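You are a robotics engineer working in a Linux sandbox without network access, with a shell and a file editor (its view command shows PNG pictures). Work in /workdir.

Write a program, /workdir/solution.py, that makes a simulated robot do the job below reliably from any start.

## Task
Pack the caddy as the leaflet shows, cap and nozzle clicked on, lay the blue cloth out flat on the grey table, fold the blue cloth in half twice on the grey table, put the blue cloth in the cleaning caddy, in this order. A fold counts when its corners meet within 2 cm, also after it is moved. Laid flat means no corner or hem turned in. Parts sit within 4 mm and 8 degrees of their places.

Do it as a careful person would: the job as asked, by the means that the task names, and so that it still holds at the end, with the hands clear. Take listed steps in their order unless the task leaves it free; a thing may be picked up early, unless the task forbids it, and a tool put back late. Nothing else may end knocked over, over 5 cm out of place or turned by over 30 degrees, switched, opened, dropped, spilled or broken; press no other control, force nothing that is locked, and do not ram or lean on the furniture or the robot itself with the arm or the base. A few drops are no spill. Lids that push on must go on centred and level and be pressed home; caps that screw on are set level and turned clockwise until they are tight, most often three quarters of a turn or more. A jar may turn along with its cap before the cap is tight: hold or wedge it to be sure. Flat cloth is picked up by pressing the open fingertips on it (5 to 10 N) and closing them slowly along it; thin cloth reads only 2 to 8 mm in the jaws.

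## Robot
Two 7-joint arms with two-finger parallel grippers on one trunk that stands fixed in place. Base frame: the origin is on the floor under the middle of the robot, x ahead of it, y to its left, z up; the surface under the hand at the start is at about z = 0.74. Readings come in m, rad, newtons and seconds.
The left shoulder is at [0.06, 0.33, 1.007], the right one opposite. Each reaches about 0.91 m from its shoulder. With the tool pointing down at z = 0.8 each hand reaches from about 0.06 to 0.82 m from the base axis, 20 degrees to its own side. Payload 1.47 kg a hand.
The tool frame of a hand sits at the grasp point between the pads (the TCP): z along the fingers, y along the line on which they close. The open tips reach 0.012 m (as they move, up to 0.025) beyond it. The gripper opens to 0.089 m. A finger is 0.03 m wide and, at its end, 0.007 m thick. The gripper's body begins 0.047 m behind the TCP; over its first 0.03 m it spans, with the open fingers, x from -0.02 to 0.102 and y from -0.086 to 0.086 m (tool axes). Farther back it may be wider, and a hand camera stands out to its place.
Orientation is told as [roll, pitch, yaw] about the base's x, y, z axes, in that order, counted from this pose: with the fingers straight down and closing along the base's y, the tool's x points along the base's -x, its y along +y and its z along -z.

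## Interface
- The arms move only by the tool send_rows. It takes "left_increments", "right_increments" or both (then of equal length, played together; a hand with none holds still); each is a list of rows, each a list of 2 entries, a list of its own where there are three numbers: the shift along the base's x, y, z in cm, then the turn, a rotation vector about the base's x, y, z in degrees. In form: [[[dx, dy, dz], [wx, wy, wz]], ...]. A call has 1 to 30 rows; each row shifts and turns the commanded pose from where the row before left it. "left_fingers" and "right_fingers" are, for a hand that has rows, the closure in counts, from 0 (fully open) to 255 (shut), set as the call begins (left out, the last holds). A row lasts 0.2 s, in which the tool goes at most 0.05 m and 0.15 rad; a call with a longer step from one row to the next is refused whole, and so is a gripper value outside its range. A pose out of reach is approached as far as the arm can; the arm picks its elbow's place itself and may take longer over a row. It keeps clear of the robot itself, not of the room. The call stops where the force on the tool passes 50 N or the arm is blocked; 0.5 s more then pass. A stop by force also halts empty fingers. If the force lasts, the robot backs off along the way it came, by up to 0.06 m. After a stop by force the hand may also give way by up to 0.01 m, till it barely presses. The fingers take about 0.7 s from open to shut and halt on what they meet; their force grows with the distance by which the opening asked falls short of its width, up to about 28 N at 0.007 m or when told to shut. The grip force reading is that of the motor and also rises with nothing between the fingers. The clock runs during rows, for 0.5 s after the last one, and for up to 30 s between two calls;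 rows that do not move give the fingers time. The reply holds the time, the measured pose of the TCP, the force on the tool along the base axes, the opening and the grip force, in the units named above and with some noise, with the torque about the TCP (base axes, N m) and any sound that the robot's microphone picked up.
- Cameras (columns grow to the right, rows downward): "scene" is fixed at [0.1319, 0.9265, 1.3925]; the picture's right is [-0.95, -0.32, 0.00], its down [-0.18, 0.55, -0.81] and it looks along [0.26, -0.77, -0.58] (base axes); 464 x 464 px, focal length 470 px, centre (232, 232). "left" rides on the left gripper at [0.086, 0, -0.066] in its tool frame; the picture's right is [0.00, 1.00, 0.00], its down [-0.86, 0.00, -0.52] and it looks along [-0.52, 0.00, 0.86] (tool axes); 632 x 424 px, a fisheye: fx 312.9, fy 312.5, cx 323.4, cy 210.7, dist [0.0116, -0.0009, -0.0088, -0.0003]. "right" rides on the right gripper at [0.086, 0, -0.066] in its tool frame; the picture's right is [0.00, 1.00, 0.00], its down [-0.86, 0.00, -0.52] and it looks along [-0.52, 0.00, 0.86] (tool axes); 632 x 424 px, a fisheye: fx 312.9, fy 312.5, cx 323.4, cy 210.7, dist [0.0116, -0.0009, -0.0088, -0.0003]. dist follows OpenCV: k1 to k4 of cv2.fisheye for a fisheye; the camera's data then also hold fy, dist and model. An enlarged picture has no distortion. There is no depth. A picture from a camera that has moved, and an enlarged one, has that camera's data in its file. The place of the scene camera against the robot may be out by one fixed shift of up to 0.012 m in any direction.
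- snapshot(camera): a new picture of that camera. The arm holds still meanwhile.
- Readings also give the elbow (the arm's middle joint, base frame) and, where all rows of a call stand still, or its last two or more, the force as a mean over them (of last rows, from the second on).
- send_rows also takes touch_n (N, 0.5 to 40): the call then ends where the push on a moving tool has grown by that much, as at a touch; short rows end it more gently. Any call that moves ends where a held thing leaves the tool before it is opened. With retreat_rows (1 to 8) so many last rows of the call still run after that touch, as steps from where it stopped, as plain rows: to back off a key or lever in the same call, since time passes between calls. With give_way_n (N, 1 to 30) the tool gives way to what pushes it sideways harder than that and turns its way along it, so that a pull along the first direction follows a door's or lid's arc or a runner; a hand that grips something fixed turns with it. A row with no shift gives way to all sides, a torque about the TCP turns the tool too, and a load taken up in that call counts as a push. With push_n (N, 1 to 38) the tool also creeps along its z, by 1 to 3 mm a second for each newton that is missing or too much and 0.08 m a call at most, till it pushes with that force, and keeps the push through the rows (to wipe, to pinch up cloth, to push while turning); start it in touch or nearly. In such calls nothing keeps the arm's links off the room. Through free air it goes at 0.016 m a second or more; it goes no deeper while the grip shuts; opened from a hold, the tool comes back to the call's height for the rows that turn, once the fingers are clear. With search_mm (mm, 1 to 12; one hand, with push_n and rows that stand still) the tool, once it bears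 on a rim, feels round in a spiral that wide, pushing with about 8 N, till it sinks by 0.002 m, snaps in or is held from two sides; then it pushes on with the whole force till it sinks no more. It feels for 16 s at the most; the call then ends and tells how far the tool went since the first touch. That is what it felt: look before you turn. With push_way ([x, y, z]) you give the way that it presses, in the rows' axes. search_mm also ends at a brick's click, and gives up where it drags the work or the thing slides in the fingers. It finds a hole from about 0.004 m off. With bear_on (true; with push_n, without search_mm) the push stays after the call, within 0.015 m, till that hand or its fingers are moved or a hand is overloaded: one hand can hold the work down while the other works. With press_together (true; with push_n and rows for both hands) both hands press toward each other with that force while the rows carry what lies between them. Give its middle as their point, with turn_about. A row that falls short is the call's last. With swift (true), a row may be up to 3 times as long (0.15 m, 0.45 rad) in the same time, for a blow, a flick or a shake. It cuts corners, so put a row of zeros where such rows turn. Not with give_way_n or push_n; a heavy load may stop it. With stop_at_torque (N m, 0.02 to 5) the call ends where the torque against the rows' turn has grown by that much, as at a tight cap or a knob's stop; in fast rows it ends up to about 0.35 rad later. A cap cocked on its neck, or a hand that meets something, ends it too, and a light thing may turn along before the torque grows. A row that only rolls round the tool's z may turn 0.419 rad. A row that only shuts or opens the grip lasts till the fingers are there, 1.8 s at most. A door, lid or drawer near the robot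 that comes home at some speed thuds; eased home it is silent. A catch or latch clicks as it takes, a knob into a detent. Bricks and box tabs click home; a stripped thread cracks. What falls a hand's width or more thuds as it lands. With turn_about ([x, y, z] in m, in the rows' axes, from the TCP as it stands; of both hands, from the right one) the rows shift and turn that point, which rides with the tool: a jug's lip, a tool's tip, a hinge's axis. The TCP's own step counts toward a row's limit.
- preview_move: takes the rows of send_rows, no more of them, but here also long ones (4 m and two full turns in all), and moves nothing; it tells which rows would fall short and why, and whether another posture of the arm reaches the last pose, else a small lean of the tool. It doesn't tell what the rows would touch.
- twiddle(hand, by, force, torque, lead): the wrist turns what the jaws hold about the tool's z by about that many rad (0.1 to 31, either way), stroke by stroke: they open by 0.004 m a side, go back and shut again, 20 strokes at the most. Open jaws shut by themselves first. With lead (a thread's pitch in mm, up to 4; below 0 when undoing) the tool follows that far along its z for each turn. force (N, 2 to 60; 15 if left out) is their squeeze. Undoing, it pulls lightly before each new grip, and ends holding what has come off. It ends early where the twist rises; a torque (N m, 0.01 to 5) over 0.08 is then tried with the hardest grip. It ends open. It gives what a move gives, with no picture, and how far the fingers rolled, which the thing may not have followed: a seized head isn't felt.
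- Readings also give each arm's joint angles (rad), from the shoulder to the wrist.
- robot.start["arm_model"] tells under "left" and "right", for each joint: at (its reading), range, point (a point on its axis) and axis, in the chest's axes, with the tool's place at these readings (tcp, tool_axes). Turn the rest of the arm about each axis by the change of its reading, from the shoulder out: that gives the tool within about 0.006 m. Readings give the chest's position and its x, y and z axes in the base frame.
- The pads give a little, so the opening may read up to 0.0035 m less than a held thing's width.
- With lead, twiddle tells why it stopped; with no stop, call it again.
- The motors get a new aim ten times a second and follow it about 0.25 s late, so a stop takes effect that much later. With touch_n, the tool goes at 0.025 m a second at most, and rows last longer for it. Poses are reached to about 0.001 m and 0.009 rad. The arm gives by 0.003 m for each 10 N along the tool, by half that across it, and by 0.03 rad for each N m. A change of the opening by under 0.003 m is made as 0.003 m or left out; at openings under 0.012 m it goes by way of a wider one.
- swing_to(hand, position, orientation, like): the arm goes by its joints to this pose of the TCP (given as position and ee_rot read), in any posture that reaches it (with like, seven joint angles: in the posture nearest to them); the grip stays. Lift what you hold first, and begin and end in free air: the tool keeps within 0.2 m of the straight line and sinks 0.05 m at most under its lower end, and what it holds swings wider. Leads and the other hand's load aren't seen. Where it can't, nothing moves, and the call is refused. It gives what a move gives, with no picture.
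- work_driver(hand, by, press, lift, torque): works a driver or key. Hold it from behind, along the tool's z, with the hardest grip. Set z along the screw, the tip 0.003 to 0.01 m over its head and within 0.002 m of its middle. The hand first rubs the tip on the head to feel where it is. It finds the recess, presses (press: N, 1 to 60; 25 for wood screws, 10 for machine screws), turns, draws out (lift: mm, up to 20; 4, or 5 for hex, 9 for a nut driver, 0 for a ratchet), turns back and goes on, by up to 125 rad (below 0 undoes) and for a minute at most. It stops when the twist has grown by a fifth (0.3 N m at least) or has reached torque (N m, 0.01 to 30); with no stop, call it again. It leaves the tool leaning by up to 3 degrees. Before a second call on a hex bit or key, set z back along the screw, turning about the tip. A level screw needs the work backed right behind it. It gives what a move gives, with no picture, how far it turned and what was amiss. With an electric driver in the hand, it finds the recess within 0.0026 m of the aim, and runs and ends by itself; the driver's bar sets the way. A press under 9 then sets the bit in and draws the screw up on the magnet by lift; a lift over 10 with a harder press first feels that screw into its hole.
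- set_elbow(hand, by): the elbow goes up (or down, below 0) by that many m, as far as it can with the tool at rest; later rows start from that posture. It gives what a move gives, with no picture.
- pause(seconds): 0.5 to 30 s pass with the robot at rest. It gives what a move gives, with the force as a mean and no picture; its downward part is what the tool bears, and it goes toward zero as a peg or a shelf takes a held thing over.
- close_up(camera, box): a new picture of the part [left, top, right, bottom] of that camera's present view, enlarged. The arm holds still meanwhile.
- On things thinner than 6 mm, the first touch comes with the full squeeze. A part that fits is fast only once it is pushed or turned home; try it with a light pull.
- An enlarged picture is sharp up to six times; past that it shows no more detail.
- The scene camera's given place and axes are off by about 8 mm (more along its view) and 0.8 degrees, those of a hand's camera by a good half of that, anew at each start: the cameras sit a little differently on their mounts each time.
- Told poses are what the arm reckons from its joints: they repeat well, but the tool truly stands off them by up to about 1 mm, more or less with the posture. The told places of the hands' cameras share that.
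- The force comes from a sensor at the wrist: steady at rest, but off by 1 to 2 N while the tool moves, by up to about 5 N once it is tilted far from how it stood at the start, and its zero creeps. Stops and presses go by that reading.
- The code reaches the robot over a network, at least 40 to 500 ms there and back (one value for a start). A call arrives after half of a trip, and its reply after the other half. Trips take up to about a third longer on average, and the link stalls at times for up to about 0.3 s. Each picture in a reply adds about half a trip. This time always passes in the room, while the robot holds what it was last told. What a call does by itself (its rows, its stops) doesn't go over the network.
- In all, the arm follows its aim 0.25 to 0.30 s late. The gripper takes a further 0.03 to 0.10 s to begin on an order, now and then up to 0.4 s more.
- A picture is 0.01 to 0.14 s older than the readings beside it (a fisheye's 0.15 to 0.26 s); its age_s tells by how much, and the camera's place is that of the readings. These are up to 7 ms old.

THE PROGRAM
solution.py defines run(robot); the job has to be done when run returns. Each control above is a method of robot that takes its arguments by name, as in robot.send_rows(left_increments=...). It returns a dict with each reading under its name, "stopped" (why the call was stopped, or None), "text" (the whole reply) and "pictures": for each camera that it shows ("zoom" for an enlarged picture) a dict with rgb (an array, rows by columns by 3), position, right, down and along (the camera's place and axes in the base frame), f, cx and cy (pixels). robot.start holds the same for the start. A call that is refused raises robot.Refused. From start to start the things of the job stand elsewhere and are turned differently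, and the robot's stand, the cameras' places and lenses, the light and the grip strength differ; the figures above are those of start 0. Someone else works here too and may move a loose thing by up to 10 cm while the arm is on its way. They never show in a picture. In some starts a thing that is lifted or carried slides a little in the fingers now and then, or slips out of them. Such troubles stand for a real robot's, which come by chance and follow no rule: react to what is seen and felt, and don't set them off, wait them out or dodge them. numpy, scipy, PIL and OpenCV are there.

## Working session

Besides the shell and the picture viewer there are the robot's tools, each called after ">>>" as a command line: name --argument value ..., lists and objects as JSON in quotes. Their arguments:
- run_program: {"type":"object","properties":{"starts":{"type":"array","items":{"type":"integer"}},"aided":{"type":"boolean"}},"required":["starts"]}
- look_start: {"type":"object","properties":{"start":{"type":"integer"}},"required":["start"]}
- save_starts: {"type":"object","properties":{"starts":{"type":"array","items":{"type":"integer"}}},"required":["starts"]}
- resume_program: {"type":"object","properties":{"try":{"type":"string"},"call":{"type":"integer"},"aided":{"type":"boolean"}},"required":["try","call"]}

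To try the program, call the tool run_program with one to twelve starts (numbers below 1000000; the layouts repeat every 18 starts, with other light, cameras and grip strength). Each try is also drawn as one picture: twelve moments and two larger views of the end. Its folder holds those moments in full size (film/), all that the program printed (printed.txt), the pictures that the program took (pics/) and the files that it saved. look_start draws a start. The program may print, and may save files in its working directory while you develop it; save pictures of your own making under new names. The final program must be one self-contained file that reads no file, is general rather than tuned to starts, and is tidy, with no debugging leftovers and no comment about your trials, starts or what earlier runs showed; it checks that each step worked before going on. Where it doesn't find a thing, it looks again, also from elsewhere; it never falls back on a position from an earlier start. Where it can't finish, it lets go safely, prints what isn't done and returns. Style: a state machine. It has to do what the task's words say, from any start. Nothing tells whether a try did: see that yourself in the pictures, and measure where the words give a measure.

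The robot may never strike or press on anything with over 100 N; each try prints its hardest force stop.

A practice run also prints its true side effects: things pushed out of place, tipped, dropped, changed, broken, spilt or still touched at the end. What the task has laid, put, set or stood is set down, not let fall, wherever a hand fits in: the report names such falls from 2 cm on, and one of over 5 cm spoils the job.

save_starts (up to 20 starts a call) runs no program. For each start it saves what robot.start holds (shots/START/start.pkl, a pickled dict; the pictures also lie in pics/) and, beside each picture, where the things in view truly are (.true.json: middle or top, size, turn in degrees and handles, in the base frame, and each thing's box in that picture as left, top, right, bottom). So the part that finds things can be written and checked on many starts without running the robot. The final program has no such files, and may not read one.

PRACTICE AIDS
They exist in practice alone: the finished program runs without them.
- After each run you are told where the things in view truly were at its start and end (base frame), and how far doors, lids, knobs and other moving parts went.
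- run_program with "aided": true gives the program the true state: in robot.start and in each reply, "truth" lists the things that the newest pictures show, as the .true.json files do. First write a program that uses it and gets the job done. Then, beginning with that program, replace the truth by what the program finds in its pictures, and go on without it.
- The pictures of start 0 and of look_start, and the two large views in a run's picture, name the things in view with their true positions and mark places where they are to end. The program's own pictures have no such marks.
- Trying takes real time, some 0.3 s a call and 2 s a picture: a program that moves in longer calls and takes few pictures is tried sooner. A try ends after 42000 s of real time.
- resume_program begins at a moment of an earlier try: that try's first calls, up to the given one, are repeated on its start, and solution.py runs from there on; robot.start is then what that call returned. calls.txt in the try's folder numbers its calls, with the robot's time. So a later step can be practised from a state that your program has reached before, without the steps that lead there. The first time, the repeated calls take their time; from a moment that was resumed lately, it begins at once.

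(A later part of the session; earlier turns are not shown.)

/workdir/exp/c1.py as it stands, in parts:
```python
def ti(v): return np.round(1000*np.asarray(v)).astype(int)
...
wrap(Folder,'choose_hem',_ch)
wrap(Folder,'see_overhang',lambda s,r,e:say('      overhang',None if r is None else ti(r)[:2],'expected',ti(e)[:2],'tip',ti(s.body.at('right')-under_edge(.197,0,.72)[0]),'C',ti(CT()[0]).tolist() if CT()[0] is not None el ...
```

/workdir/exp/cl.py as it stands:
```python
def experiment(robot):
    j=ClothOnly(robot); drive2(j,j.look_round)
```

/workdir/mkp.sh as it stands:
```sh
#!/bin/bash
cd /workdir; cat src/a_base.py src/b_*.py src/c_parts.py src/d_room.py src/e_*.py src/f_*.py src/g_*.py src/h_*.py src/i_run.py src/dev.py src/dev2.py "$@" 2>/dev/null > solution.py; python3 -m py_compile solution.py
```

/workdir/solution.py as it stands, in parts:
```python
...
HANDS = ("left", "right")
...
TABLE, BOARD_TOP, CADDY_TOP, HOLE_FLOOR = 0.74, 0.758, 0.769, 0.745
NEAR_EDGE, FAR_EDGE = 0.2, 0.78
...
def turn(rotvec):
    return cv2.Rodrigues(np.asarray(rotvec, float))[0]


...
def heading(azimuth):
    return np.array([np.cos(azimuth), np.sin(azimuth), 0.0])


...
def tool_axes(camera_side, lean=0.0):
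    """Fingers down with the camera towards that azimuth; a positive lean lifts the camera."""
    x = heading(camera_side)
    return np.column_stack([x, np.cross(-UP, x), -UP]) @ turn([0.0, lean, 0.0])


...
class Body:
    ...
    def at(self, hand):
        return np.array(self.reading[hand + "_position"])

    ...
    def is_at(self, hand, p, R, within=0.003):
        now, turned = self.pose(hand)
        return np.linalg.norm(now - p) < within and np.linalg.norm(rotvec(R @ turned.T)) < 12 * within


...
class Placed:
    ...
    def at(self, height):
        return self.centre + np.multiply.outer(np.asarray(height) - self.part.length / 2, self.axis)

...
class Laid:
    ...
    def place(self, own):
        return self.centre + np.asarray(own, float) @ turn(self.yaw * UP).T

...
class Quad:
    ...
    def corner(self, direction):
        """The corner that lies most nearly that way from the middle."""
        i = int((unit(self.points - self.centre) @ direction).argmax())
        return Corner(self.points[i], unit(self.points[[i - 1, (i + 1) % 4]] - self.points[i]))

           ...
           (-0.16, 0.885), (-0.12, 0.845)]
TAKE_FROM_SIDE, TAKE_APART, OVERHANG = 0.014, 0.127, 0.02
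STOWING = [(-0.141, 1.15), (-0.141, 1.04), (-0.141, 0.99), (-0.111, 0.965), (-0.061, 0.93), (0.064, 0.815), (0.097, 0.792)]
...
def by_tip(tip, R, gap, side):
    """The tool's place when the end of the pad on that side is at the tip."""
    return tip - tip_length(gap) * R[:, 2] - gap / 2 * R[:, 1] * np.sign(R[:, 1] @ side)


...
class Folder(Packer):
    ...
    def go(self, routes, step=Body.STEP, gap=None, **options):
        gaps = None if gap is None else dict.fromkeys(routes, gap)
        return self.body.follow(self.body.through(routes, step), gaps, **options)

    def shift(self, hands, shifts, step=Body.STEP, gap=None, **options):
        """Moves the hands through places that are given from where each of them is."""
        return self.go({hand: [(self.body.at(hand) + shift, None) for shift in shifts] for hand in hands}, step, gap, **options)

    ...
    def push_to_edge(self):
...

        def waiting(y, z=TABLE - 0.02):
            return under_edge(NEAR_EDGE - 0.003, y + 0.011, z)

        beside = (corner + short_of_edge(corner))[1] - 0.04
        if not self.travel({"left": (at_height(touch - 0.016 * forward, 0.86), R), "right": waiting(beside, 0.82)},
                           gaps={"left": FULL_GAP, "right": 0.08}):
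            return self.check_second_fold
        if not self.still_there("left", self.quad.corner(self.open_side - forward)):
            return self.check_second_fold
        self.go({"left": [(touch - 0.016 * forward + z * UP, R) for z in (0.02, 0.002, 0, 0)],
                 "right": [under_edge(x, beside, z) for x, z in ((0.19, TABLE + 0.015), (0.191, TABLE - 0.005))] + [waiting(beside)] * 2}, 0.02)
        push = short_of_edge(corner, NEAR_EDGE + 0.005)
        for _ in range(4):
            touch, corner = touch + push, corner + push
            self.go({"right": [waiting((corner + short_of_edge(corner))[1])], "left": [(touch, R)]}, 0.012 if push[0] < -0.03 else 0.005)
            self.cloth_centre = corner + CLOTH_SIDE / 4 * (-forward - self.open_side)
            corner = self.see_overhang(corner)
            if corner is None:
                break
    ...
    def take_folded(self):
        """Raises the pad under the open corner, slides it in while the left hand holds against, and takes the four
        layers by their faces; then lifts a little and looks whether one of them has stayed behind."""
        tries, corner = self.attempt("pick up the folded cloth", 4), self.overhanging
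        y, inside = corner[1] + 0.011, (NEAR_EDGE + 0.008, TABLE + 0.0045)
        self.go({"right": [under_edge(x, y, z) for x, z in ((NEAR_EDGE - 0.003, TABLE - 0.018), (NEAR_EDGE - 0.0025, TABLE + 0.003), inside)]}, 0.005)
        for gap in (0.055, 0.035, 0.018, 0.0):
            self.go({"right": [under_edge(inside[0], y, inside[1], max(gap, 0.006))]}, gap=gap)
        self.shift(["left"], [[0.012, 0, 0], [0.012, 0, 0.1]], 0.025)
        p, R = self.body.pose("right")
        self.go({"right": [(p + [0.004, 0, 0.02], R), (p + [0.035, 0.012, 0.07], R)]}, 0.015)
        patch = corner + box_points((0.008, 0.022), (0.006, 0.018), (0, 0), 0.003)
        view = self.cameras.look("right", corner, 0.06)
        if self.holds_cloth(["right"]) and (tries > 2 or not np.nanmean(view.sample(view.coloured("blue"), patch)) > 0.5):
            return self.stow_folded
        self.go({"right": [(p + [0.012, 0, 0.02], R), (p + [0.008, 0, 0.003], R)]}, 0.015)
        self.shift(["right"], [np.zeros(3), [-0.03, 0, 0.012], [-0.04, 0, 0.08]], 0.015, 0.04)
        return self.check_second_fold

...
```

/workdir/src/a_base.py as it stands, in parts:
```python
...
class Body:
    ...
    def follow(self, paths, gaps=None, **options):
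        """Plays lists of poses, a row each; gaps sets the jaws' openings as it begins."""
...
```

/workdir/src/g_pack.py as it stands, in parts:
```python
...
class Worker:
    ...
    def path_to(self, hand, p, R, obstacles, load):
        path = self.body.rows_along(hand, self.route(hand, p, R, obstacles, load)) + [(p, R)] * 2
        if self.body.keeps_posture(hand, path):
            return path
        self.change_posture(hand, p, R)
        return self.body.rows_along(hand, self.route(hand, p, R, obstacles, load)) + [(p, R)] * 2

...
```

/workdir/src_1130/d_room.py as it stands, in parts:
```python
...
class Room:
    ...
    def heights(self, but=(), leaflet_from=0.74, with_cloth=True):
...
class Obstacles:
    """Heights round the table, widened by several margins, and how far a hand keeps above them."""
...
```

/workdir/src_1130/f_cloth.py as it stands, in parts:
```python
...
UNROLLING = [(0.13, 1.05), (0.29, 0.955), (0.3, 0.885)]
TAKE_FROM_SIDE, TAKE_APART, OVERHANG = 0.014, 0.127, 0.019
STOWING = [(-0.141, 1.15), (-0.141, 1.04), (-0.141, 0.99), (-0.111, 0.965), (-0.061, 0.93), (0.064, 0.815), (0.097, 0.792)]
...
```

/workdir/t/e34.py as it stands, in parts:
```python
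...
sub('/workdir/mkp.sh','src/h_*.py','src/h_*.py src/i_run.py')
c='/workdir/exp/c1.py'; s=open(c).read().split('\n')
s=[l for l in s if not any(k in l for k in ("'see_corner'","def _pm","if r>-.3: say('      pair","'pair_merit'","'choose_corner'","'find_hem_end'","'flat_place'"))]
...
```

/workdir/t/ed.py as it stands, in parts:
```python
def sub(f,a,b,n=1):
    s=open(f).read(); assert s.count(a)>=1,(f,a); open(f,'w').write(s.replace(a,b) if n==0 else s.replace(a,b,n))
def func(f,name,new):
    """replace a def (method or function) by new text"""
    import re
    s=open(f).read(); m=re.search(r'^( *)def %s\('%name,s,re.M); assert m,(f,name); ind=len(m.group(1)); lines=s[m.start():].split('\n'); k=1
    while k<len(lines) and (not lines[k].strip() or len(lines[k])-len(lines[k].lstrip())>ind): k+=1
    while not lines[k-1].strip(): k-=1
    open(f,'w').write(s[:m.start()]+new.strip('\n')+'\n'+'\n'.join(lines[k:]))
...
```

```bash
cd /workdir && cat > t/e35.py <<'EOF'
exec(open('t/ed.py').read())
func(F,'under_edge','''
def under_edge(x, y, z, lean=30, gap=0.08):
    """The right hand's pose, leaning over the table's edge by so many degrees, with the end of its lower pad at that place."""
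    R = turn([0, -np.radians(lean), 0]) @ tool_axes(-np.pi / 2)
    return by_tip(np.array([x, y, z]), R, gap, -heading(0)), R
''')
sub(F,'TAKE_FROM_SIDE, TAKE_APART, OVERHANG = 0.014, 0.127, 0.02','TAKE_FROM_SIDE, TAKE_APART, OVERHANG = 0.014, 0.127, 0.019')
sub(H,'''        def waiting(y, z=TABLE - 0.02):
            return under_edge(NEAR_EDGE - 0.003, y + 0.011, z)
''','''        def waiting(y, z=TABLE - 0.0195):
            return under_edge(NEAR_EDGE - 0.006, y + 0.011, z)
''')
sub(H,'''"right": [under_edge(x, beside, z) for x, z in ((0.19, TABLE + 0.015), (0.191, TABLE - 0.005))] + [waiting(beside)] * 2}, 0.02)''',
'''"right": [under_edge(0.191, beside, TABLE + z) for z in (0.015, -0.005)] + [waiting(beside)] * 2}, 0.02)''')
sub(H,'''        y, inside = corner[1] + 0.011, (NEAR_EDGE + 0.008, TABLE + 0.0045)
        self.go({"right": [under_edge(x, y, z) for x, z in ((NEAR_EDGE - 0.003, TABLE - 0.018), (NEAR_EDGE - 0.0025, TABLE + 0.003), inside)]}, 0.005)
        for gap in (0.055, 0.035, 0.018, 0.0):
            self.go({"right": [under_edge(inside[0], y, inside[1], max(gap, 0.006))]}, gap=gap)
''','''        y, inside = corner[1] + 0.011, (NEAR_EDGE + 0.007, corner[1] + 0.011, TABLE + 0.005, 38)
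        rising = [(NEAR_EDGE - 0.006, y, TABLE + z, lean) for z, lean in ((-0.019, 30), (-0.004, 33), (0.004, 38))]
        self.go({"right": [under_edge(*station) for station in rising + [inside]]}, 0.005)
        if not self.body.is_at("right", *under_edge(*inside), 0.004):
            self.shift(HANDS, [[-0.004, 0, 0.004], [-0.004, 0, 0.1]], 0.015)
            return self.check_second_fold
        for gap in (0.055, 0.035, 0.018, 0.0):
            self.go({"right": [under_edge(*inside, max(gap, 0.006))]}, gap=gap)
''')
s=open('exp/c1.py').read()
s=s.replace("ti(s.body.at('right')-under_edge(.197,0,.72)[0])","ti(s.body.at('right')-under_edge(.194,0,.7205)[0])")
open('exp/c1.py','w').write(s)
EOF
python t/e35.py && ./mkp.sh exp/c1.py exp/cl.py && cat src/e_plan.py | sed -n 1,30p >/dev/null; grep -n "def travel" -A42 src/*.py | cut -d- -f3- | head -70; python -m pyflakes solution.py 2>/dev/null | head
```

```text
src/g_pack.py:68:    def travel(self, goals, load=None, but=(), gaps=None):
        """Takes hands to poses clear of everything known, and tells whether they got there."""
        goals = {hand: goal for hand, goal in goals.items() if not self.body.is_at(hand, *goal)}
        if goals:
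            obstacles = Obstacles(self.room.heights(but))
            paths = {hand: self.path_to(hand, *goal, obstacles, load) for hand, goal in goals.items()}
            if self.body.follow(paths, gaps)["stopped"]:
                return False
        for hand, goal in goals.items():
            if not self.body.is_at(hand, *goal, 0.005) and self.body.is_at(hand, *goal, 0.03):
                self.body.move(hand, *goal)
        return all(self.body.is_at(hand, *goal, 0.005) for hand, goal in goals.items())

    def park(self, hand):
        if not self.body.is_at(hand, *PARKED[hand], 0.03):
            self.travel({hand: PARKED[hand]}, gaps={hand: FULL_GAP})

    def look_down_on(self, x, y):
        hand = "left" if y >= 0 else "right"
        if SIDE[hand] * self.body.at(other(hand))[1] > -0.3 or abs(y) < 0.1:
            self.park(other(hand))
        self.travel({hand: overhead(x, y)}, gaps={hand: FULL_GAP})
        return self.cameras.look(hand)

    def see_slab(self, slab, view):
        """Finds the caddy or the board anew in a wide view; what is packed in the caddy moves with it."""
        rough = spot_slab(slab, view, self.room)
        laid = fit_slab(rough, view, self.room.hides(view))
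        if rough.score > 0.45 and laid.score > 0.55:
            self.room.lay(laid)
        return rough.score > 0.45 and laid.score > 0.55

    def see_parts(self, view):
        """Notes where the loose parts are, and gives all their sightings."""
        found = [matches[0] for matches in sightings(set(PARTS) - self.room.packed, view, self.room)]
        for placed in sorted(found, key=lambda placed: merit(placed) - self.room.doubt(placed)):
            if merit(placed) - self.room.doubt(placed) > 0.3:
                self.room.parts[placed.part] = placed
        return found


# ---------------------------------------------------------------- packing the caddy
```

```bash
cd /workdir && sed -n 1,68p src/g_pack.py
```

```text
# ---------------------------------------------------------------- moving about

class GiveUp(Exception):
    """The job can't be finished; the message says why."""


def overhead(x, y, z=1.16, lean=31):
    """The pose that has the hand's camera over that point; at the usual lean it looks straight down."""
    R = tool_axes(0.0, np.radians(lean))
    return np.array([x, y, z]) - R @ [0.086, 0, -0.066], R


def is_low(R):
    """Whether a hand turned like that sees what is before it at a grazing angle."""
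    return R[2, 2] > -0.62 or R[2, 0] < -0.3


PARKED = {hand: (np.array([0.25, 0.64 * side, 1.02]), tool_axes(0.6 * side)) for hand, side in SIDE.items()}
LOOKOUTS = [(0.42, 0.33), (0.58, 0.2), (0.34, 0.0), (0.42, -0.4), (0.58, -0.15), (0.34, 0.47), (0.52, 0.5), (0.5, -0.58)]


class Worker:
    """What every stage of the job needs: safe travel, looking round, and a count of attempts."""

    def __init__(self, robot):
        self.body = Body(robot)
        self.cameras = Cameras(self.body)
        self.room = Room([arm.shoulder for arm in self.body.arms.values()])
        self.attempts = Counter()

    def attempt(self, what, limit):
        self.attempts[what] += 1
        if self.attempts[what] > limit:
            raise GiveUp(f"could not {what}")
        return self.attempts[what]

    def route(self, hand, p, R, obstacles, load=None, headroom=0.02):
        """Poses from here to there, raised wherever the hand or its load would pass too close over something."""
        way = [self.body.pose(hand)] + self.body.way_round(hand, p, R, 12)
        places, turns = (np.array(column) for column in zip(*way))
        points = np.concatenate(hand_shape(0.03, max(self.body.gap(hand), 0.03) if load is not None else FULL_GAP))
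        points = points if load is None else np.r_[points, load]
        lifts = np.maximum(headroom - obstacles.clearance(places, turns, points, 0.02), 0)
        lifts = np.max([np.roll(np.pad(lifts, 1), by) for by in (-1, 0, 1)], axis=0)[1:-1]
        return list(zip(places + lifts[:, None] * UP, turns)) + [(p, R)]

    def change_posture(self, hand, p, R):
        """Lifts the hand well clear and swings the arm into its usual posture on the way to a pose."""
        def aloft(p, R):
            places = np.linspace(at_height(p, 1.02), [0.42, 0.25 * SIDE[hand], 1.02], 6)
            arm = self.body.arms[hand]
            return places[np.minimum(arm.slack(arm.postures(places, np.array([R] * 6))), 0.25).argmax()], R

        here, turned = self.body.pose(hand)
        if here[2] < 1.0:
            self.body.follow(self.body.through({hand: [(at_height(here, max(here[2], 0.93)), None), aloft(here, turned)]}))
        self.body.swing(hand, *aloft(p, R))

    def path_to(self, hand, p, R, obstacles, load):
        path = self.body.rows_along(hand, self.route(hand, p, R, obstacles, load)) + [(p, R)] * 2
        if self.body.keeps_posture(hand, path):
            return path
        self.change_posture(hand, p, R)
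        return self.body.rows_along(hand, self.route(hand, p, R, obstacles, load)) + [(p, R)] * 2

    def travel(self, goals, load=None, but=(), gaps=None):
```

```bash
cd /workdir && cat > t/e36.py <<'EOF'
exec(open('t/ed.py').read())
sub(G,'''        goals = {hand: goal for hand, goal in goals.items() if not self.body.is_at(hand, *goal)}
        if goals:
            obstacles = Obstacles(self.room.heights(but))
            paths = {hand: self.path_to(hand, *goal, obstacles, load) for hand, goal in goals.items()}
            if self.body.follow(paths, gaps)["stopped"]:
                return False
''','''        away = {hand: goal for hand, goal in goals.items() if not self.body.is_at(hand, *goal)}
        paths = {hand: [goals[hand]] * 2 for hand, gap in (gaps or {}).items() if abs(self.body.gap(hand) - gap) > 0.003}
        if away:
            obstacles = Obstacles(self.room.heights(but))
            paths |= {hand: self.path_to(hand, *goal, obstacles, load) for hand, goal in away.items()}
        if paths and self.body.follow(paths, {hand: gap for hand, gap in (gaps or {}).items() if hand in paths})["stopped"]:
            return False
''')
EOF
python t/e36.py && grep -n "travel(" src/g_pack.py src/h_fold.py | cut -c1-190; ./mkp.sh exp/c1.py exp/cl.py
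```

```text
src/g_pack.py:68:    def travel(self, goals, load=None, but=(), gaps=None):
src/g_pack.py:84:            self.travel({hand: PARKED[hand]}, gaps={hand: FULL_GAP})
src/g_pack.py:90:        self.travel({hand: overhead(x, y)}, gaps={hand: FULL_GAP})
src/g_pack.py:122:        self.travel({hand: overhead(0.57, 0.22 * side) for hand, side in SIDE.items()}, gaps=dict.fromkeys(HANDS, FULL_GAP))
src/g_pack.py:124:        self.travel({"left": overhead(*LOOKOUTS[0]), "right": overhead(*LOOKOUTS[3])})
src/g_pack.py:219:        if not self.travel({hand: goal}, gaps={hand: FULL_GAP}) and trip is not None:
src/g_pack.py:264:        self.travel({"left": (p + 0.035 * UP, R)}, gaps={"left": 0})
src/g_pack.py:311:        return self.travel({self.trip.hand: (p, R)}, self.held.rings(8).reshape(-1, 3), but=(self.part,))
src/g_pack.py:482:        if not self.travel({hand: (p + 0.06 * UP, R[best])}, gaps={hand: width + 0.03}):
src/h_fold.py:53:            self.travel({"left": overhead(x, y, 0.99 + radius, 20), "right": overhead(caddy[0], min(caddy[1], y - 0.33))},
src/h_fold.py:64:        return self.travel({hand: (at_height(p, 0.86), R) for hand, (p, R) in poses.items()}, gaps=dict.fromkeys(poses, gap))
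src/h_fold.py:83:        self.travel({hand: overhead(x, y + 0.15 * side, 1.14, 22) for hand, side in SIDE.items()},
src/h_fold.py:174:        self.travel({"left": (p + 0.035 * UP, R)}, gaps={"left": 0})
src/h_fold.py:344:        if not self.travel({"left": (at_height(touch - 0.016 * forward, 0.86), R), "right": waiting(beside, 0.82)},
src/h_fold.py:404:        self.travel({"left": overhead(*LOOKOUTS[0])})
src/h_fold.py:419:        self.travel({"right": overhead(*tray[:2], 1.1, 20)}, gaps={"right": FULL_GAP})
```

>>> run_program --starts '[0,1,2,3,4,5,7,8,9,10,13,14]' --aided true

```text
start 0: the program ran to its end; ended at 246 s after 120 calls; force stops 0; side effects: none; picture: runs/034_start0/film.png
truly, at the start (base frame, m): cleaning caddy middle [0.472, -0.429, 0.755], turned 90.0 degrees; screen spray middle [0.522, 0.172, 0.758], turned -156.0 degrees; keyboard brush middle [0.402, 0.252, 0.802], turned -66.0 degrees; air blower middle [0.544, 0.315, 0.805], turned 124.0 degrees; spray cap middle [0.347, 0.208, 0.773], turned 173.0 degrees; blower nozzle middle [0.436, 0.308, 0.764], turned -93.0 degrees; blue cloth middle [0.446, -0.007, 0.761], its own corners [[0.474, 0.104, 0.741], [0.386, -0.002, 0.741], [0.39, -0.12, 0.741], [0.54, 0.032, 0.744]], 24% lying open; grey table top [0.595, -0.085, 0.74], turned 90.0 degrees; cleaning caddy top [0.508, -0.429, 0.745], turned 90.0 degrees; parts board middle [0.402, 0.252, 0.753], turned -66.0 degrees
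truly, at the end (base frame, m): cleaning caddy middle [0.472, -0.429, 0.755], turned 90.0 degrees; screen spray middle [0.522, 0.172, 0.759], turned -156.0 degrees; keyboard brush middle [0.402, 0.252, 0.802], turned -66.0 degrees; air blower middle [0.544, 0.315, 0.805], turned 124.0 degrees; spray cap middle [0.347, 0.208, 0.773], turned 173.0 degrees; blower nozzle middle [0.436, 0.308, 0.764], turned -93.0 degrees; blue cloth middle [0.534, -0.42, 0.758], its own corners [[0.591, -0.33, 0.757], [0.592, -0.319, 0.748], [0.609, -0.318, 0.746], [0.573, -0.338, 0.756]], 23% lying open; grey table top [0.595, -0.085, 0.74], turned 90.0 degrees; cleaning caddy top [0.508, -0.429, 0.745], turned 90.0 degrees
0 packed 5 done t=246 open 0.23 top 45 SPREAD xy 41 3d 42 [[0, -4, 11], [1, 7, 2],

start 1: the program ran to its end; ended at 256 s after 110 calls; force stops 0; side effects: none; picture: runs/034_start1/film.png
truly, at the start (base frame, m): cleaning caddy middle [0.453, -0.323, 0.755], turned -135.0 degrees; screen spray middle [0.612, 0.462, 0.759], turned 4.0 degrees; keyboard brush middle [0.486, 0.341, 0.802], turned -87.0 degrees; air blower middle [0.639, 0.314, 0.805], turned 128.0 degrees; spray cap middle [0.362, 0.298, 0.773], turned -163.0 degrees; blower nozzle middle [0.346, 0.393, 0.746], turned 98.0 degrees; blue cloth middle [0.441, 0.025, 0.761], its own corners [[0.445, 0.136, 0.741], [0.406, 0.023, 0.741], [0.403, -0.119, 0.741], [0.537, 0.071, 0.742]], 24% lying open; grey table top [0.595, 0.015, 0.74], turned 90.0 degrees; cleaning caddy top [0.427, -0.297, 0.745], turned -135.0 degrees; parts board middle [0.486, 0.341, 0.753], turned -87.0 degrees
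truly, at the end (base frame, m): cleaning caddy middle [0.451, -0.32, 0.755], turned -135.0 degrees; screen spray middle [0.612, 0.462, 0.759], turned 4.0 degrees; keyboard brush middle [0.486, 0.341, 0.802], turned -87.0 degrees; air blower middle [0.639, 0.314, 0.805], turned 128.0 degrees; spray cap middle [0.362, 0.298, 0.773], turned -163.0 degrees; blower nozzle middle [0.346, 0.393, 0.746], turned 98.0 degrees; blue cloth middle [0.398, -0.263, 0.758], its own corners [[0.407, -0.165, 0.782], [0.406, -0.158, 0.774], [0.416, -0.152, 0.772], [0.408, -0.178, 0.774]], 22% lying open; grey table top [0.595, 0.015, 0.74], turned 90.0 degrees; cleaning caddy top [0.426, -0.294, 0.745], turned -135.0 degrees; blue plug middle [0.482, -0.779, 0.746], turned 0.0 degrees; blue plug middle [0.534, -0.787, 0.746], turned 0.0 degrees
0 packed 5 done t=256 open 0.22 top 68 SPREAD xy 27 3d 27 [[-2, -2, 10], [-3, 5, 2

start 2: the program ran to its end; ended at 232 s after 111 calls; force stops 0; side effects: none; picture: runs/034_start2/film.png
truly, at the start (base frame, m): cleaning caddy middle [0.472, -0.366, 0.755], turned 159.0 degrees; screen spray middle [0.449, 0.275, 0.811], turned -51.0 degrees; keyboard brush middle [0.394, 0.294, 0.802], turned -82.0 degrees; air blower middle [0.515, 0.429, 0.766], turned -172.0 degrees; spray cap middle [0.215, 0.195, 0.755], turned 109.0 degrees; blower nozzle middle [0.335, 0.322, 0.764], turned 75.0 degrees; blue cloth middle [0.444, -0.023, 0.762], its own corners [[0.472, 0.076, 0.741], [0.383, -0.019, 0.741], [0.402, -0.145, 0.741], [0.524, 0.034, 0.741]], 24% lying open; grey table top [0.595, -0.085, 0.74], turned 90.0 degrees; cleaning caddy top [0.485, -0.333, 0.745], turned 159.0 degrees; parts board middle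 [0.394, 0.294, 0.753], turned -82.0 degrees
truly, at the end (base frame, m): cleaning caddy middle [0.472, -0.366, 0.755], turned 159.0 degrees; screen spray middle [0.449, 0.275, 0.811], turned -51.0 degrees; keyboard brush middle [0.394, 0.294, 0.802], turned -82.0 degrees; air blower middle [0.515, 0.429, 0.766], turned -172.0 degrees; spray cap middle [0.215, 0.195, 0.755], turned 109.0 degrees; blower nozzle middle [0.335, 0.322, 0.764], turned 75.0 degrees; blue cloth middle [0.498, -0.317, 0.755], its own corners [[0.592, -0.249, 0.773], [0.597, -0.255, 0.768], [0.582, -0.264, 0.775], [0.583, -0.248, 0.774]], 25% lying open; grey table top [0.595, -0.085, 0.74], turned 90.0 degrees; cleaning caddy top [0.485, -0.333, 0.745], turned 159.0 degrees; blue plug middle [0.482, -0.879, 0.746], turned 0.0 degrees
truly, parts that move: cardboard file first side turns from 90 (shut) to 0 (open) degrees: -0 at the start, -0 to -0 on the way, -0 at the end; cardboard file second side turns from 90 (shut) to 0 (open) degrees: -0 at the start, -0 to -0 on the way, -0 at the end
0 packed 5 done t=232 open 0.25 top 61 SPREAD xy 18 3d 18 [[3, 5, 5], [8, -1, 0],

start 3: the program ran to its end; ended at 237 s after 114 calls; force stops 0; side effects: none; picture: runs/034_start3/film.png
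truly, at the start (base frame, m): cleaning caddy middle [0.467, -0.447, 0.755], turned 127.0 degrees; screen spray middle [0.473, 0.212, 0.811], turned 85.0 degrees; keyboard brush middle [0.42, 0.249, 0.802], turned -102.0 degrees; air blower middle [0.56, 0.236, 0.805], turned -67.0 degrees; spray cap middle [0.302, 0.248, 0.773], turned 34.0 degrees; blower nozzle middle [0.343, 0.19, 0.746], turned -178.0 degrees; blue cloth middle [0.359, -0.024, 0.76], its own corners [[0.404, 0.068, 0.741], [0.307, 0.009, 0.741], [0.276, -0.135, 0.741], [0.471, -0.032, 0.741]], 25% lying open; grey table top [0.595, -0.085, 0.74], turned 90.0 degrees; cleaning caddy top [0.496, -0.425, 0.745], turned 127.0 degrees; parts board middle [0.42, 0.249, 0.753], turned -102.0 degrees
truly, at the end (base frame, m): cleaning caddy middle [0.467, -0.447, 0.755], turned 127.0 degrees; screen spray middle [0.473, 0.212, 0.811], turned 85.0 degrees; keyboard brush middle [0.42, 0.249, 0.802], turned -102.0 degrees; air blower middle [0.56, 0.236, 0.805], turned -67.0 degrees; spray cap middle [0.302, 0.248, 0.773], turned 34.0 degrees; blower nozzle middle [0.343, 0.19, 0.746], turned -178.0 degrees; blue cloth middle [0.357, -0.057, 0.745], its own corners [[0.23, -0.088, 0.752], [0.251, -0.102, 0.745], [0.254, -0.101, 0.741], [0.27, -0.098, 0.745]], 29% lying open; grey table top [0.595, -0.085, 0.74], turned 90.0 degrees; cleaning caddy top [0.496, -0.425, 0.745], turned 127.0 degrees; parts board middle [0.42, 0.249, 0.753], turned -102.0 degrees
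GIVEUP dev limit
0 packed 1 done t=232 open 0.29 top 23 SPREAD xy 41 3d 41 [[-21, 9, 11], [0, -5, 4

start 4: the program ran to its end; ended at 156 s after 69 calls; force stops 0; side effects: none; picture: runs/034_start4/film.png
truly, at the start (base frame, m): cleaning caddy middle [0.435, -0.289, 0.755], turned 151.0 degrees; screen spray middle [0.458, 0.396, 0.811], turned -94.0 degrees; keyboard brush middle [0.396, 0.401, 0.802], turned -94.0 degrees; air blower middle [0.52, 0.287, 0.766], turned 3.0 degrees; spray cap middle [0.224, 0.464, 0.754], turned -156.0 degrees; blower nozzle middle [0.409, 0.352, 0.746], turned -78.0 degrees; blue cloth middle [0.41, 0.029, 0.763], its own corners [[0.447, 0.132, 0.741], [0.374, 0.061, 0.741], [0.345, -0.113, 0.741], [0.52, 0.069, 0.742]], 26% lying open; grey table top [0.595, 0.015, 0.74], turned 90.0 degrees; cleaning caddy top [0.452, -0.257, 0.745], turned 151.0 degrees; parts board middle [0.396, 0.401, 0.753], turned -94.0 degrees
truly, at the end (base frame, m): cleaning caddy middle [0.435, -0.289, 0.755], turned 151.0 degrees; screen spray middle [0.458, 0.396, 0.811], turned -94.0 degrees; keyboard brush middle [0.396, 0.401, 0.802], turned -94.0 degrees; air blower middle [0.521, 0.286, 0.766], turned 3.0 degrees; spray cap middle [0.224, 0.464, 0.754], turned -156.0 degrees; blower nozzle middle [0.409, 0.352, 0.746], turned -78.0 degrees; blue cloth middle [0.447, 0.107, 0.744], its own corners [[0.324, 0.317, 0.741], [0.265, -0.025, 0.741], [0.604, -0.069, 0.75], [0.586, 0.134, 0.741]], 79% lying open; grey table top [0.595, 0.015, 0.74], turned 90.0 degrees; cleaning caddy top [0.452, -0.257, 0.745], turned 151.0 degrees; parts board middle [0.396, 0.401, 0.753], turned -94.0 degrees
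truly, parts that move: cardboard file low outer wall turns from 90 (shut) to 0 (open) degrees: 0 at the start, 0 to 0 on the way, 0 at the end; cardboard file low wall top turns from 90 (shut) to 0 (open) degrees: -0 at the start, -0 to -0 on the way, -0 at the end
GIVEUP dev limit
0 packed 1 done t=152 open 0.79 top 36 C [[324, 317, 1], [265, -25, 1], [604, -69,

start 5: the program ran to its end; ended at 209 s after 86 calls; force stops 0; side effects: none; picture: runs/034_start5/film.png
truly, at the start (base frame, m): cleaning caddy middle [0.417, -0.348, 0.755], turned 25.0 degrees; screen spray middle [0.561, 0.254, 0.758], turned -175.0 degrees; keyboard brush middle [0.393, 0.349, 0.802], turned -86.0 degrees; air blower middle [0.533, 0.464, 0.766], turned -2.0 degrees; spray cap middle [0.336, 0.379, 0.773], turned 66.0 degrees; blower nozzle middle [0.205, 0.307, 0.746], turned -29.0 degrees; blue cloth middle [0.45, 0.09, 0.759], its own corners [[0.491, 0.197, 0.741], [0.421, 0.1, 0.741], [0.368, -0.042, 0.741], [0.555, 0.11, 0.742]], 26% lying open; grey table top [0.595, 0.015, 0.74], turned 90.0 degrees; cleaning caddy top [0.432, -0.381, 0.745], turned 25.0 degrees; parts board middle [0.393, 0.349, 0.753], turned -86.0 degrees
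truly, at the end (base frame, m): cleaning caddy middle [0.417, -0.348, 0.755], turned 25.0 degrees; screen spray middle [0.561, 0.254, 0.758], turned -175.0 degrees; keyboard brush middle [0.393, 0.349, 0.802], turned -86.0 degrees; air blower middle [0.533, 0.464, 0.766], turned -2.0 degrees; spray cap middle [0.336, 0.379, 0.773], turned 66.0 degrees; blower nozzle middle [0.205, 0.307, 0.746], turned -29.0 degrees; blue cloth middle [0.442, -0.402, 0.748], its own corners [[0.555, -0.445, 0.748], [0.551, -0.445, 0.757], [0.551, -0.44, 0.759], [0.552, -0.442, 0.746]], 27% lying open; grey table top [0.595, 0.015, 0.74], turned 90.0 degrees; cleaning caddy top [0.432, -0.381, 0.745], turned 25.0 degrees; blue plug middle [0.482, -0.779, 0.746], turned 0.0 degrees; blue plug middle [0.534, -0.787, 0.746], turned 0.0 degrees; parts board middle [0.393, 0.349, 0.753], turned -86.0 degrees
0 packed 5 done t=209 open 0.27 top 21 SPREAD xy 6 3d 13 [[3, -2, 2], [-1, -2, 11]

start 7: the program ran to its end; ended at 215 s after 87 calls; force stops 0; side effects: none; picture: runs/034_start7/film.png
truly, at the start (base frame, m): cleaning caddy middle [0.426, -0.499, 0.755], turned 35.0 degrees; screen spray middle [0.435, 0.359, 0.811], turned 170.0 degrees; keyboard brush middle [0.53, 0.314, 0.802], turned -101.0 degrees; air blower middle [0.678, 0.253, 0.805], turned 65.0 degrees; spray cap middle [0.376, 0.33, 0.773], turned -13.0 degrees; blower nozzle middle [0.601, 0.265, 0.764], turned 72.0 degrees; blue cloth middle [0.484, -0.026, 0.759], its own corners [[0.514, 0.082, 0.741], [0.456, -0.024, 0.741], [0.409, -0.156, 0.741], [0.592, 0.017, 0.744]], 27% lying open; grey table top [0.595, -0.085, 0.74], turned 90.0 degrees; cleaning caddy top [0.447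, -0.529, 0.745], turned 35.0 degrees; parts board middle [0.53, 0.314, 0.753], turned -101.0 degrees; teal t-shirt middle [0.813, -0.485, 0.776], its own corners (two of the hem, then the upper outer ends) [[0.734, -0.49, 0.745], [0.806, -0.482, 0.745], [0.863, -0.584, 0.745], [0.758, -0.409, 0.745]], the middle of its top edge [0.897, -0.508, 0.749], 20% lying open; returns basket middle [0.81, -0.495, 0.76], turned -90.0 degrees
truly, at the end (base frame, m): cleaning caddy middle [0.426, -0.499, 0.755], turned 35.0 degrees; screen spray middle [0.435, 0.359, 0.811], turned 170.0 degrees; keyboard brush middle [0.53, 0.314, 0.802], turned -101.0 degrees; air blower middle [0.678, 0.253, 0.805], turned 65.0 degrees; spray cap middle [0.376, 0.33, 0.773], turned -13.0 degrees; blower nozzle middle [0.601, 0.265, 0.764], turned 72.0 degrees; blue cloth middle [0.467, -0.542, 0.751], its own corners [[0.582, -0.534, 0.752], [0.586, -0.536, 0.748], [0.592, -0.537, 0.746], [0.565, -0.542, 0.757]], 27% lying open; grey table top [0.595, -0.085, 0.74], turned 90.0 degrees; cleaning caddy top [0.447, -0.529, 0.745], turned 35.0 degrees; blue plug middle [0.482, -0.879, 0.746], turned 0.0 degrees
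0 packed 5 done t=215 open 0.27 top 47 SPREAD xy 27 3d 29 [[1, 3, 6], [5, 1, 2], [

start 8: the program ran to its end; ended at 140 s after 60 calls; force stops 0; side effects: none; picture: runs/034_start8/film.png
truly, at the start (base frame, m): cleaning caddy middle [0.445, -0.357, 0.755], turned -143.0 degrees; screen spray middle [0.314, 0.271, 0.811], turned -145.0 degrees; keyboard brush middle [0.392, 0.246, 0.802], turned -106.0 degrees; air blower middle [0.61, 0.161, 0.766], turned 86.0 degrees; spray cap middle [0.421, 0.339, 0.755], turned -103.0 degrees; blower nozzle middle [0.265, 0.3, 0.764], turned 166.0 degrees; blue cloth middle [0.444, -0.012, 0.759], its own corners [[0.477, 0.078, 0.741], [0.372, 0.005, 0.741], [0.369, -0.109, 0.741], [0.568, 0.027, 0.746]], 28% lying open; grey table top [0.595, -0.085, 0.74], turned 90.0 degrees; cleaning caddy top [0.423, -0.328, 0.745], turned -143.0 degrees; parts board middle [0.392, 0.246, 0.753], turned -106.0 degrees; caddy leaflet middle [0.85, -0.087, 0.873], turned -86.0 degrees
truly, at the end (base frame, m): cleaning caddy middle [0.412, -0.396, 0.755], turned -139.0 degrees; screen spray middle [0.315, 0.308, 0.811], turned -120.0 degrees; keyboard brush middle [0.396, 0.318, 0.802], turned -82.0 degrees; air blower middle [0.61, 0.161, 0.766], turned 86.0 degrees; spray cap middle [0.416, 0.375, 0.755], turned -94.0 degrees; blower nozzle middle [0.258, 0.315, 0.764], turned -173.0 degrees; blue cloth middle [0.455, -0.064, 0.742], its own corners [[0.4, 0.183, 0.741], [0.227, -0.121, 0.741], [0.506, -0.308, 0.742], [0.697, -0.012, 0.742]], 96% lying open; grey table top [0.595, -0.085, 0.74], turned 90.0 degrees; cleaning caddy top [0.388, -0.369, 0.745], turned -139.0 degrees; parts board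 middle [0.396, 0.318, 0.753], turned -82.0 degrees
GIVEUP dev limit
0 packed 1 done t=134 open 0.96 top 38 C [[400, 183, 1], [227, -121, 1], [506, -30

start 9: the program ran to its end; ended at 181 s after 89 calls; force stops 0; side effects: none; picture: runs/034_start9/film.png
truly, at the start (base frame, m): cleaning caddy middle [0.485, -0.422, 0.755], turned 75.0 degrees; screen spray middle [0.331, 0.294, 0.811], turned 116.0 degrees; keyboard brush middle [0.457, 0.334, 0.802], turned -73.0 degrees; air blower middle [0.541, 0.243, 0.766], turned 60.0 degrees; spray cap middle [0.413, 0.25, 0.754], turned -163.0 degrees; blower nozzle middle [0.553, 0.427, 0.754], turned 178.0 degrees; blue cloth middle [0.418, 0.067, 0.762], its own corners [[0.452, 0.169, 0.741], [0.358, 0.083, 0.741], [0.358, -0.044, 0.741], [0.514, 0.126, 0.742]], 25% lying open; grey table top [0.595, -0.035, 0.74], turned 90.0 degrees; cleaning caddy top [0.52, -0.432, 0.745], turned 75.0 degrees; parts board middle [0.457, 0.334, 0.753], turned -73.0 degrees
truly, at the end (base frame, m): cleaning caddy middle [0.485, -0.422, 0.755], turned 75.0 degrees; screen spray middle [0.331, 0.294, 0.811], turned 116.0 degrees; keyboard brush middle [0.457, 0.334, 0.802], turned -73.0 degrees; air blower middle [0.541, 0.243, 0.766], turned 60.0 degrees; spray cap middle [0.413, 0.25, 0.754], turned -163.0 degrees; blower nozzle middle [0.553, 0.427, 0.754], turned 178.0 degrees; blue cloth middle [0.533, -0.411, 0.754], its own corners [[0.626, -0.347, 0.755], [0.628, -0.343, 0.755], [0.632, -0.34, 0.755], [0.621, -0.355, 0.756]], 25% lying open; grey table top [0.595, -0.035, 0.74], turned 90.0 degrees; cleaning caddy top [0.52, -0.432, 0.745], turned 75.0 degrees; blue plug middle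 [0.482, -0.829, 0.746], turned 0.0 degrees
truly, parts that move: cardboard file first side turns from 90 (shut) to 0 (open) degrees: -0 at the start, -0 to -0 on the way, -0 at the end; cardboard file second side turns from 90 (shut) to 0 (open) degrees: -0 at the start, -0 to -0 on the way, -0 at the end
0 packed 5 done t=181 open 0.25 top 47 SPREAD xy 18 3d 18 [[-1, -1, 0], [1, 3, 0],

start 10: the program ran to its end; ended at 207 s after 96 calls; force stops 0; side effects: none; picture: runs/034_start10/film.png
truly, at the start (base frame, m): cleaning caddy middle [0.448, -0.497, 0.755], turned 4.0 degrees; screen spray middle [0.3, 0.389, 0.758], turned -108.0 degrees; keyboard brush middle [0.518, 0.302, 0.802], turned -108.0 degrees; air blower middle [0.626, 0.145, 0.766], turned 155.0 degrees; spray cap middle [0.469, 0.416, 0.755], turned 111.0 degrees; blower nozzle middle [0.536, 0.235, 0.746], turned 39.0 degrees; blue cloth middle [0.441, 0.042, 0.761], its own corners [[0.474, 0.15, 0.741], [0.4, 0.071, 0.741], [0.377, -0.086, 0.741], [0.559, 0.046, 0.745]], 24% lying open; grey table top [0.595, -0.085, 0.74], turned 90.0 degrees; cleaning caddy top [0.45, -0.533, 0.745], turned 4.0 degrees; parts board middle [0.518, 0.302, 0.753], turned -108.0 degrees
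truly, at the end (base frame, m): cleaning caddy middle [0.448, -0.497, 0.755], turned 4.0 degrees; screen spray middle [0.3, 0.389, 0.758], turned -108.0 degrees; keyboard brush middle [0.518, 0.302, 0.802], turned -108.0 degrees; air blower middle [0.626, 0.145, 0.766], turned 155.0 degrees; spray cap middle [0.469, 0.416, 0.755], turned 111.0 degrees; blower nozzle middle [0.536, 0.235, 0.746], turned 39.0 degrees; blue cloth middle [0.449, -0.558, 0.749], its own corners [[0.544, -0.634, 0.748], [0.541, -0.631, 0.762], [0.545, -0.626, 0.761], [0.537, -0.633, 0.746]], 26% lying open; grey table top [0.595, -0.085, 0.74], turned 90.0 degrees; cleaning caddy top [0.45, -0.533, 0.745], turned 4.0 degrees; blue plug middle [0.482, -0.879, 0.746], turned 0.0 degrees
0 packed 5 done t=206 open 0.26 top 23 SPREAD xy 10 3d 18 [[2, -3, 2], [-1, 0, 16]

start 13: the program ran to its end; ended at 280 s after 121 calls; force stops 0; side effects: none; picture: runs/034_start13/film.png
truly, at the start (base frame, m): cleaning caddy middle [0.453, -0.346, 0.755], turned 119.0 degrees; screen spray middle [0.36, 0.147, 0.759], turned 4.0 degrees; keyboard brush middle [0.382, 0.275, 0.802], turned -84.0 degrees; air blower middle [0.533, 0.298, 0.805], turned -96.0 degrees; spray cap middle [0.454, 0.306, 0.773], turned -95.0 degrees; blower nozzle middle [0.348, 0.271, 0.764], turned 99.0 degrees; blue cloth middle [0.392, -0.056, 0.763], its own corners [[0.403, 0.055, 0.741], [0.338, -0.037, 0.741], [0.352, -0.171, 0.741], [0.481, 0.006, 0.741]], 23% lying open; grey table top [0.595, -0.085, 0.74], turned 90.0 degrees; cleaning caddy top [0.484, -0.329, 0.745], turned 119.0 degrees; parts board middle [0.382, 0.275, 0.753], turned -84.0 degrees; caddy leaflet middle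 [0.845, -0.112, 0.873], turned -89.0 degrees
truly, at the end (base frame, m): cleaning caddy middle [0.453, -0.346, 0.755], turned 119.0 degrees; screen spray middle [0.439, 0.137, 0.759], turned 33.0 degrees; keyboard brush middle [0.382, 0.349, 0.802], turned -84.0 degrees; air blower middle [0.532, 0.371, 0.805], turned -96.0 degrees; spray cap middle [0.454, 0.379, 0.773], turned -96.0 degrees; blower nozzle middle [0.348, 0.345, 0.764], turned 99.0 degrees; blue cloth middle [0.495, -0.314, 0.753], its own corners [[0.502, -0.201, 0.753], [0.488, -0.199, 0.751], [0.505, -0.196, 0.747], [0.516, -0.197, 0.746]], 25% lying open; grey table top [0.595, -0.085, 0.74], turned 90.0 degrees; cleaning caddy top [0.484, -0.329, 0.745], turned 119.0 degrees; parts board middle [0.382, 0.349, 0.753], turned -84.0 degrees; caddy leaflet middle [0.845, -0.112, 0.873], turned -89.0 degrees; teal t-shirt middle [0.813, -0.485, 0.776], its own corners (two of the hem, then the upper outer ends) [[0.734, -0.49, 0.745], [0.806, -0.482, 0.745], [0.863, -0.584, 0.745], [0.758, -0.409, 0.745]], the middle of its top edge [0.897, -0.508, 0.749], 20% lying open; returns basket middle [0.81, -0.495, 0.76], turned -90.0 degrees
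truly, parts that move: light switch rocker turns from -7 (shut) to 7 (open) degrees: 7 at the start, 7 to 7 on the way, 7 at the end
GIVEUP dev limit
0 packed 4 done t=280 open 0.25 top 53 SPREAD xy 28 3d 28 [[-1, -3, 7], [-15, -1,

start 14: the program ran to its end; ended at 164 s after 63 calls; force stops 0; side effects: none; picture: runs/034_start14/film.png
truly, at the start (base frame, m): cleaning caddy middle [0.457, -0.304, 0.755], turned 121.0 degrees; screen spray middle [0.438, 0.257, 0.758], turned 174.0 degrees; keyboard brush middle [0.421, 0.372, 0.802], turned -98.0 degrees; air blower middle [0.562, 0.317, 0.805], turned -147.0 degrees; spray cap middle [0.478, 0.438, 0.754], turned 126.0 degrees; blower nozzle middle [0.553, 0.422, 0.746], turned 152.0 degrees; blue cloth middle [0.391, 0.142, 0.757], its own corners [[0.431, 0.231, 0.741], [0.339, 0.173, 0.741], [0.301, 0.052, 0.741], [0.519, 0.174, 0.744]], 29% lying open; grey table top [0.595, 0.015, 0.74], turned 90.0 degrees; cleaning caddy top [0.488, -0.286, 0.745], turned 121.0 degrees; parts board middle [0.421, 0.372, 0.753], turned -98.0 degrees
truly, at the end (base frame, m): cleaning caddy middle [0.457, -0.304, 0.755], turned 121.0 degrees; screen spray middle [0.275, 0.253, 0.759], turned 9.0 degrees; keyboard brush middle [0.422, 0.372, 0.802], turned -97.0 degrees; air blower middle [0.563, 0.317, 0.805], turned -147.0 degrees; spray cap middle [0.478, 0.438, 0.754], turned 126.0 degrees; blower nozzle middle [0.553, 0.422, 0.746], turned 152.0 degrees; blue cloth middle [0.345, 0.198, 0.755], its own corners [[0.25, 0.275, 0.741], [0.377, 0.179, 0.741], [0.237, 0.282, 0.745], [0.54, 0.24, 0.749]], 36% lying open; grey table top [0.595, 0.015, 0.74], turned 90.0 degrees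; cleaning caddy top [0.488, -0.286, 0.745], turned 121.0 degrees; parts board middle [0.422, 0.372, 0.753], turned -97.0 degrees
GIVEUP dev limit
0 packed 1 done t=158 open 0.36 top 44 C [[250, 275, 1], [377, 179, 1], [237, 282,
```

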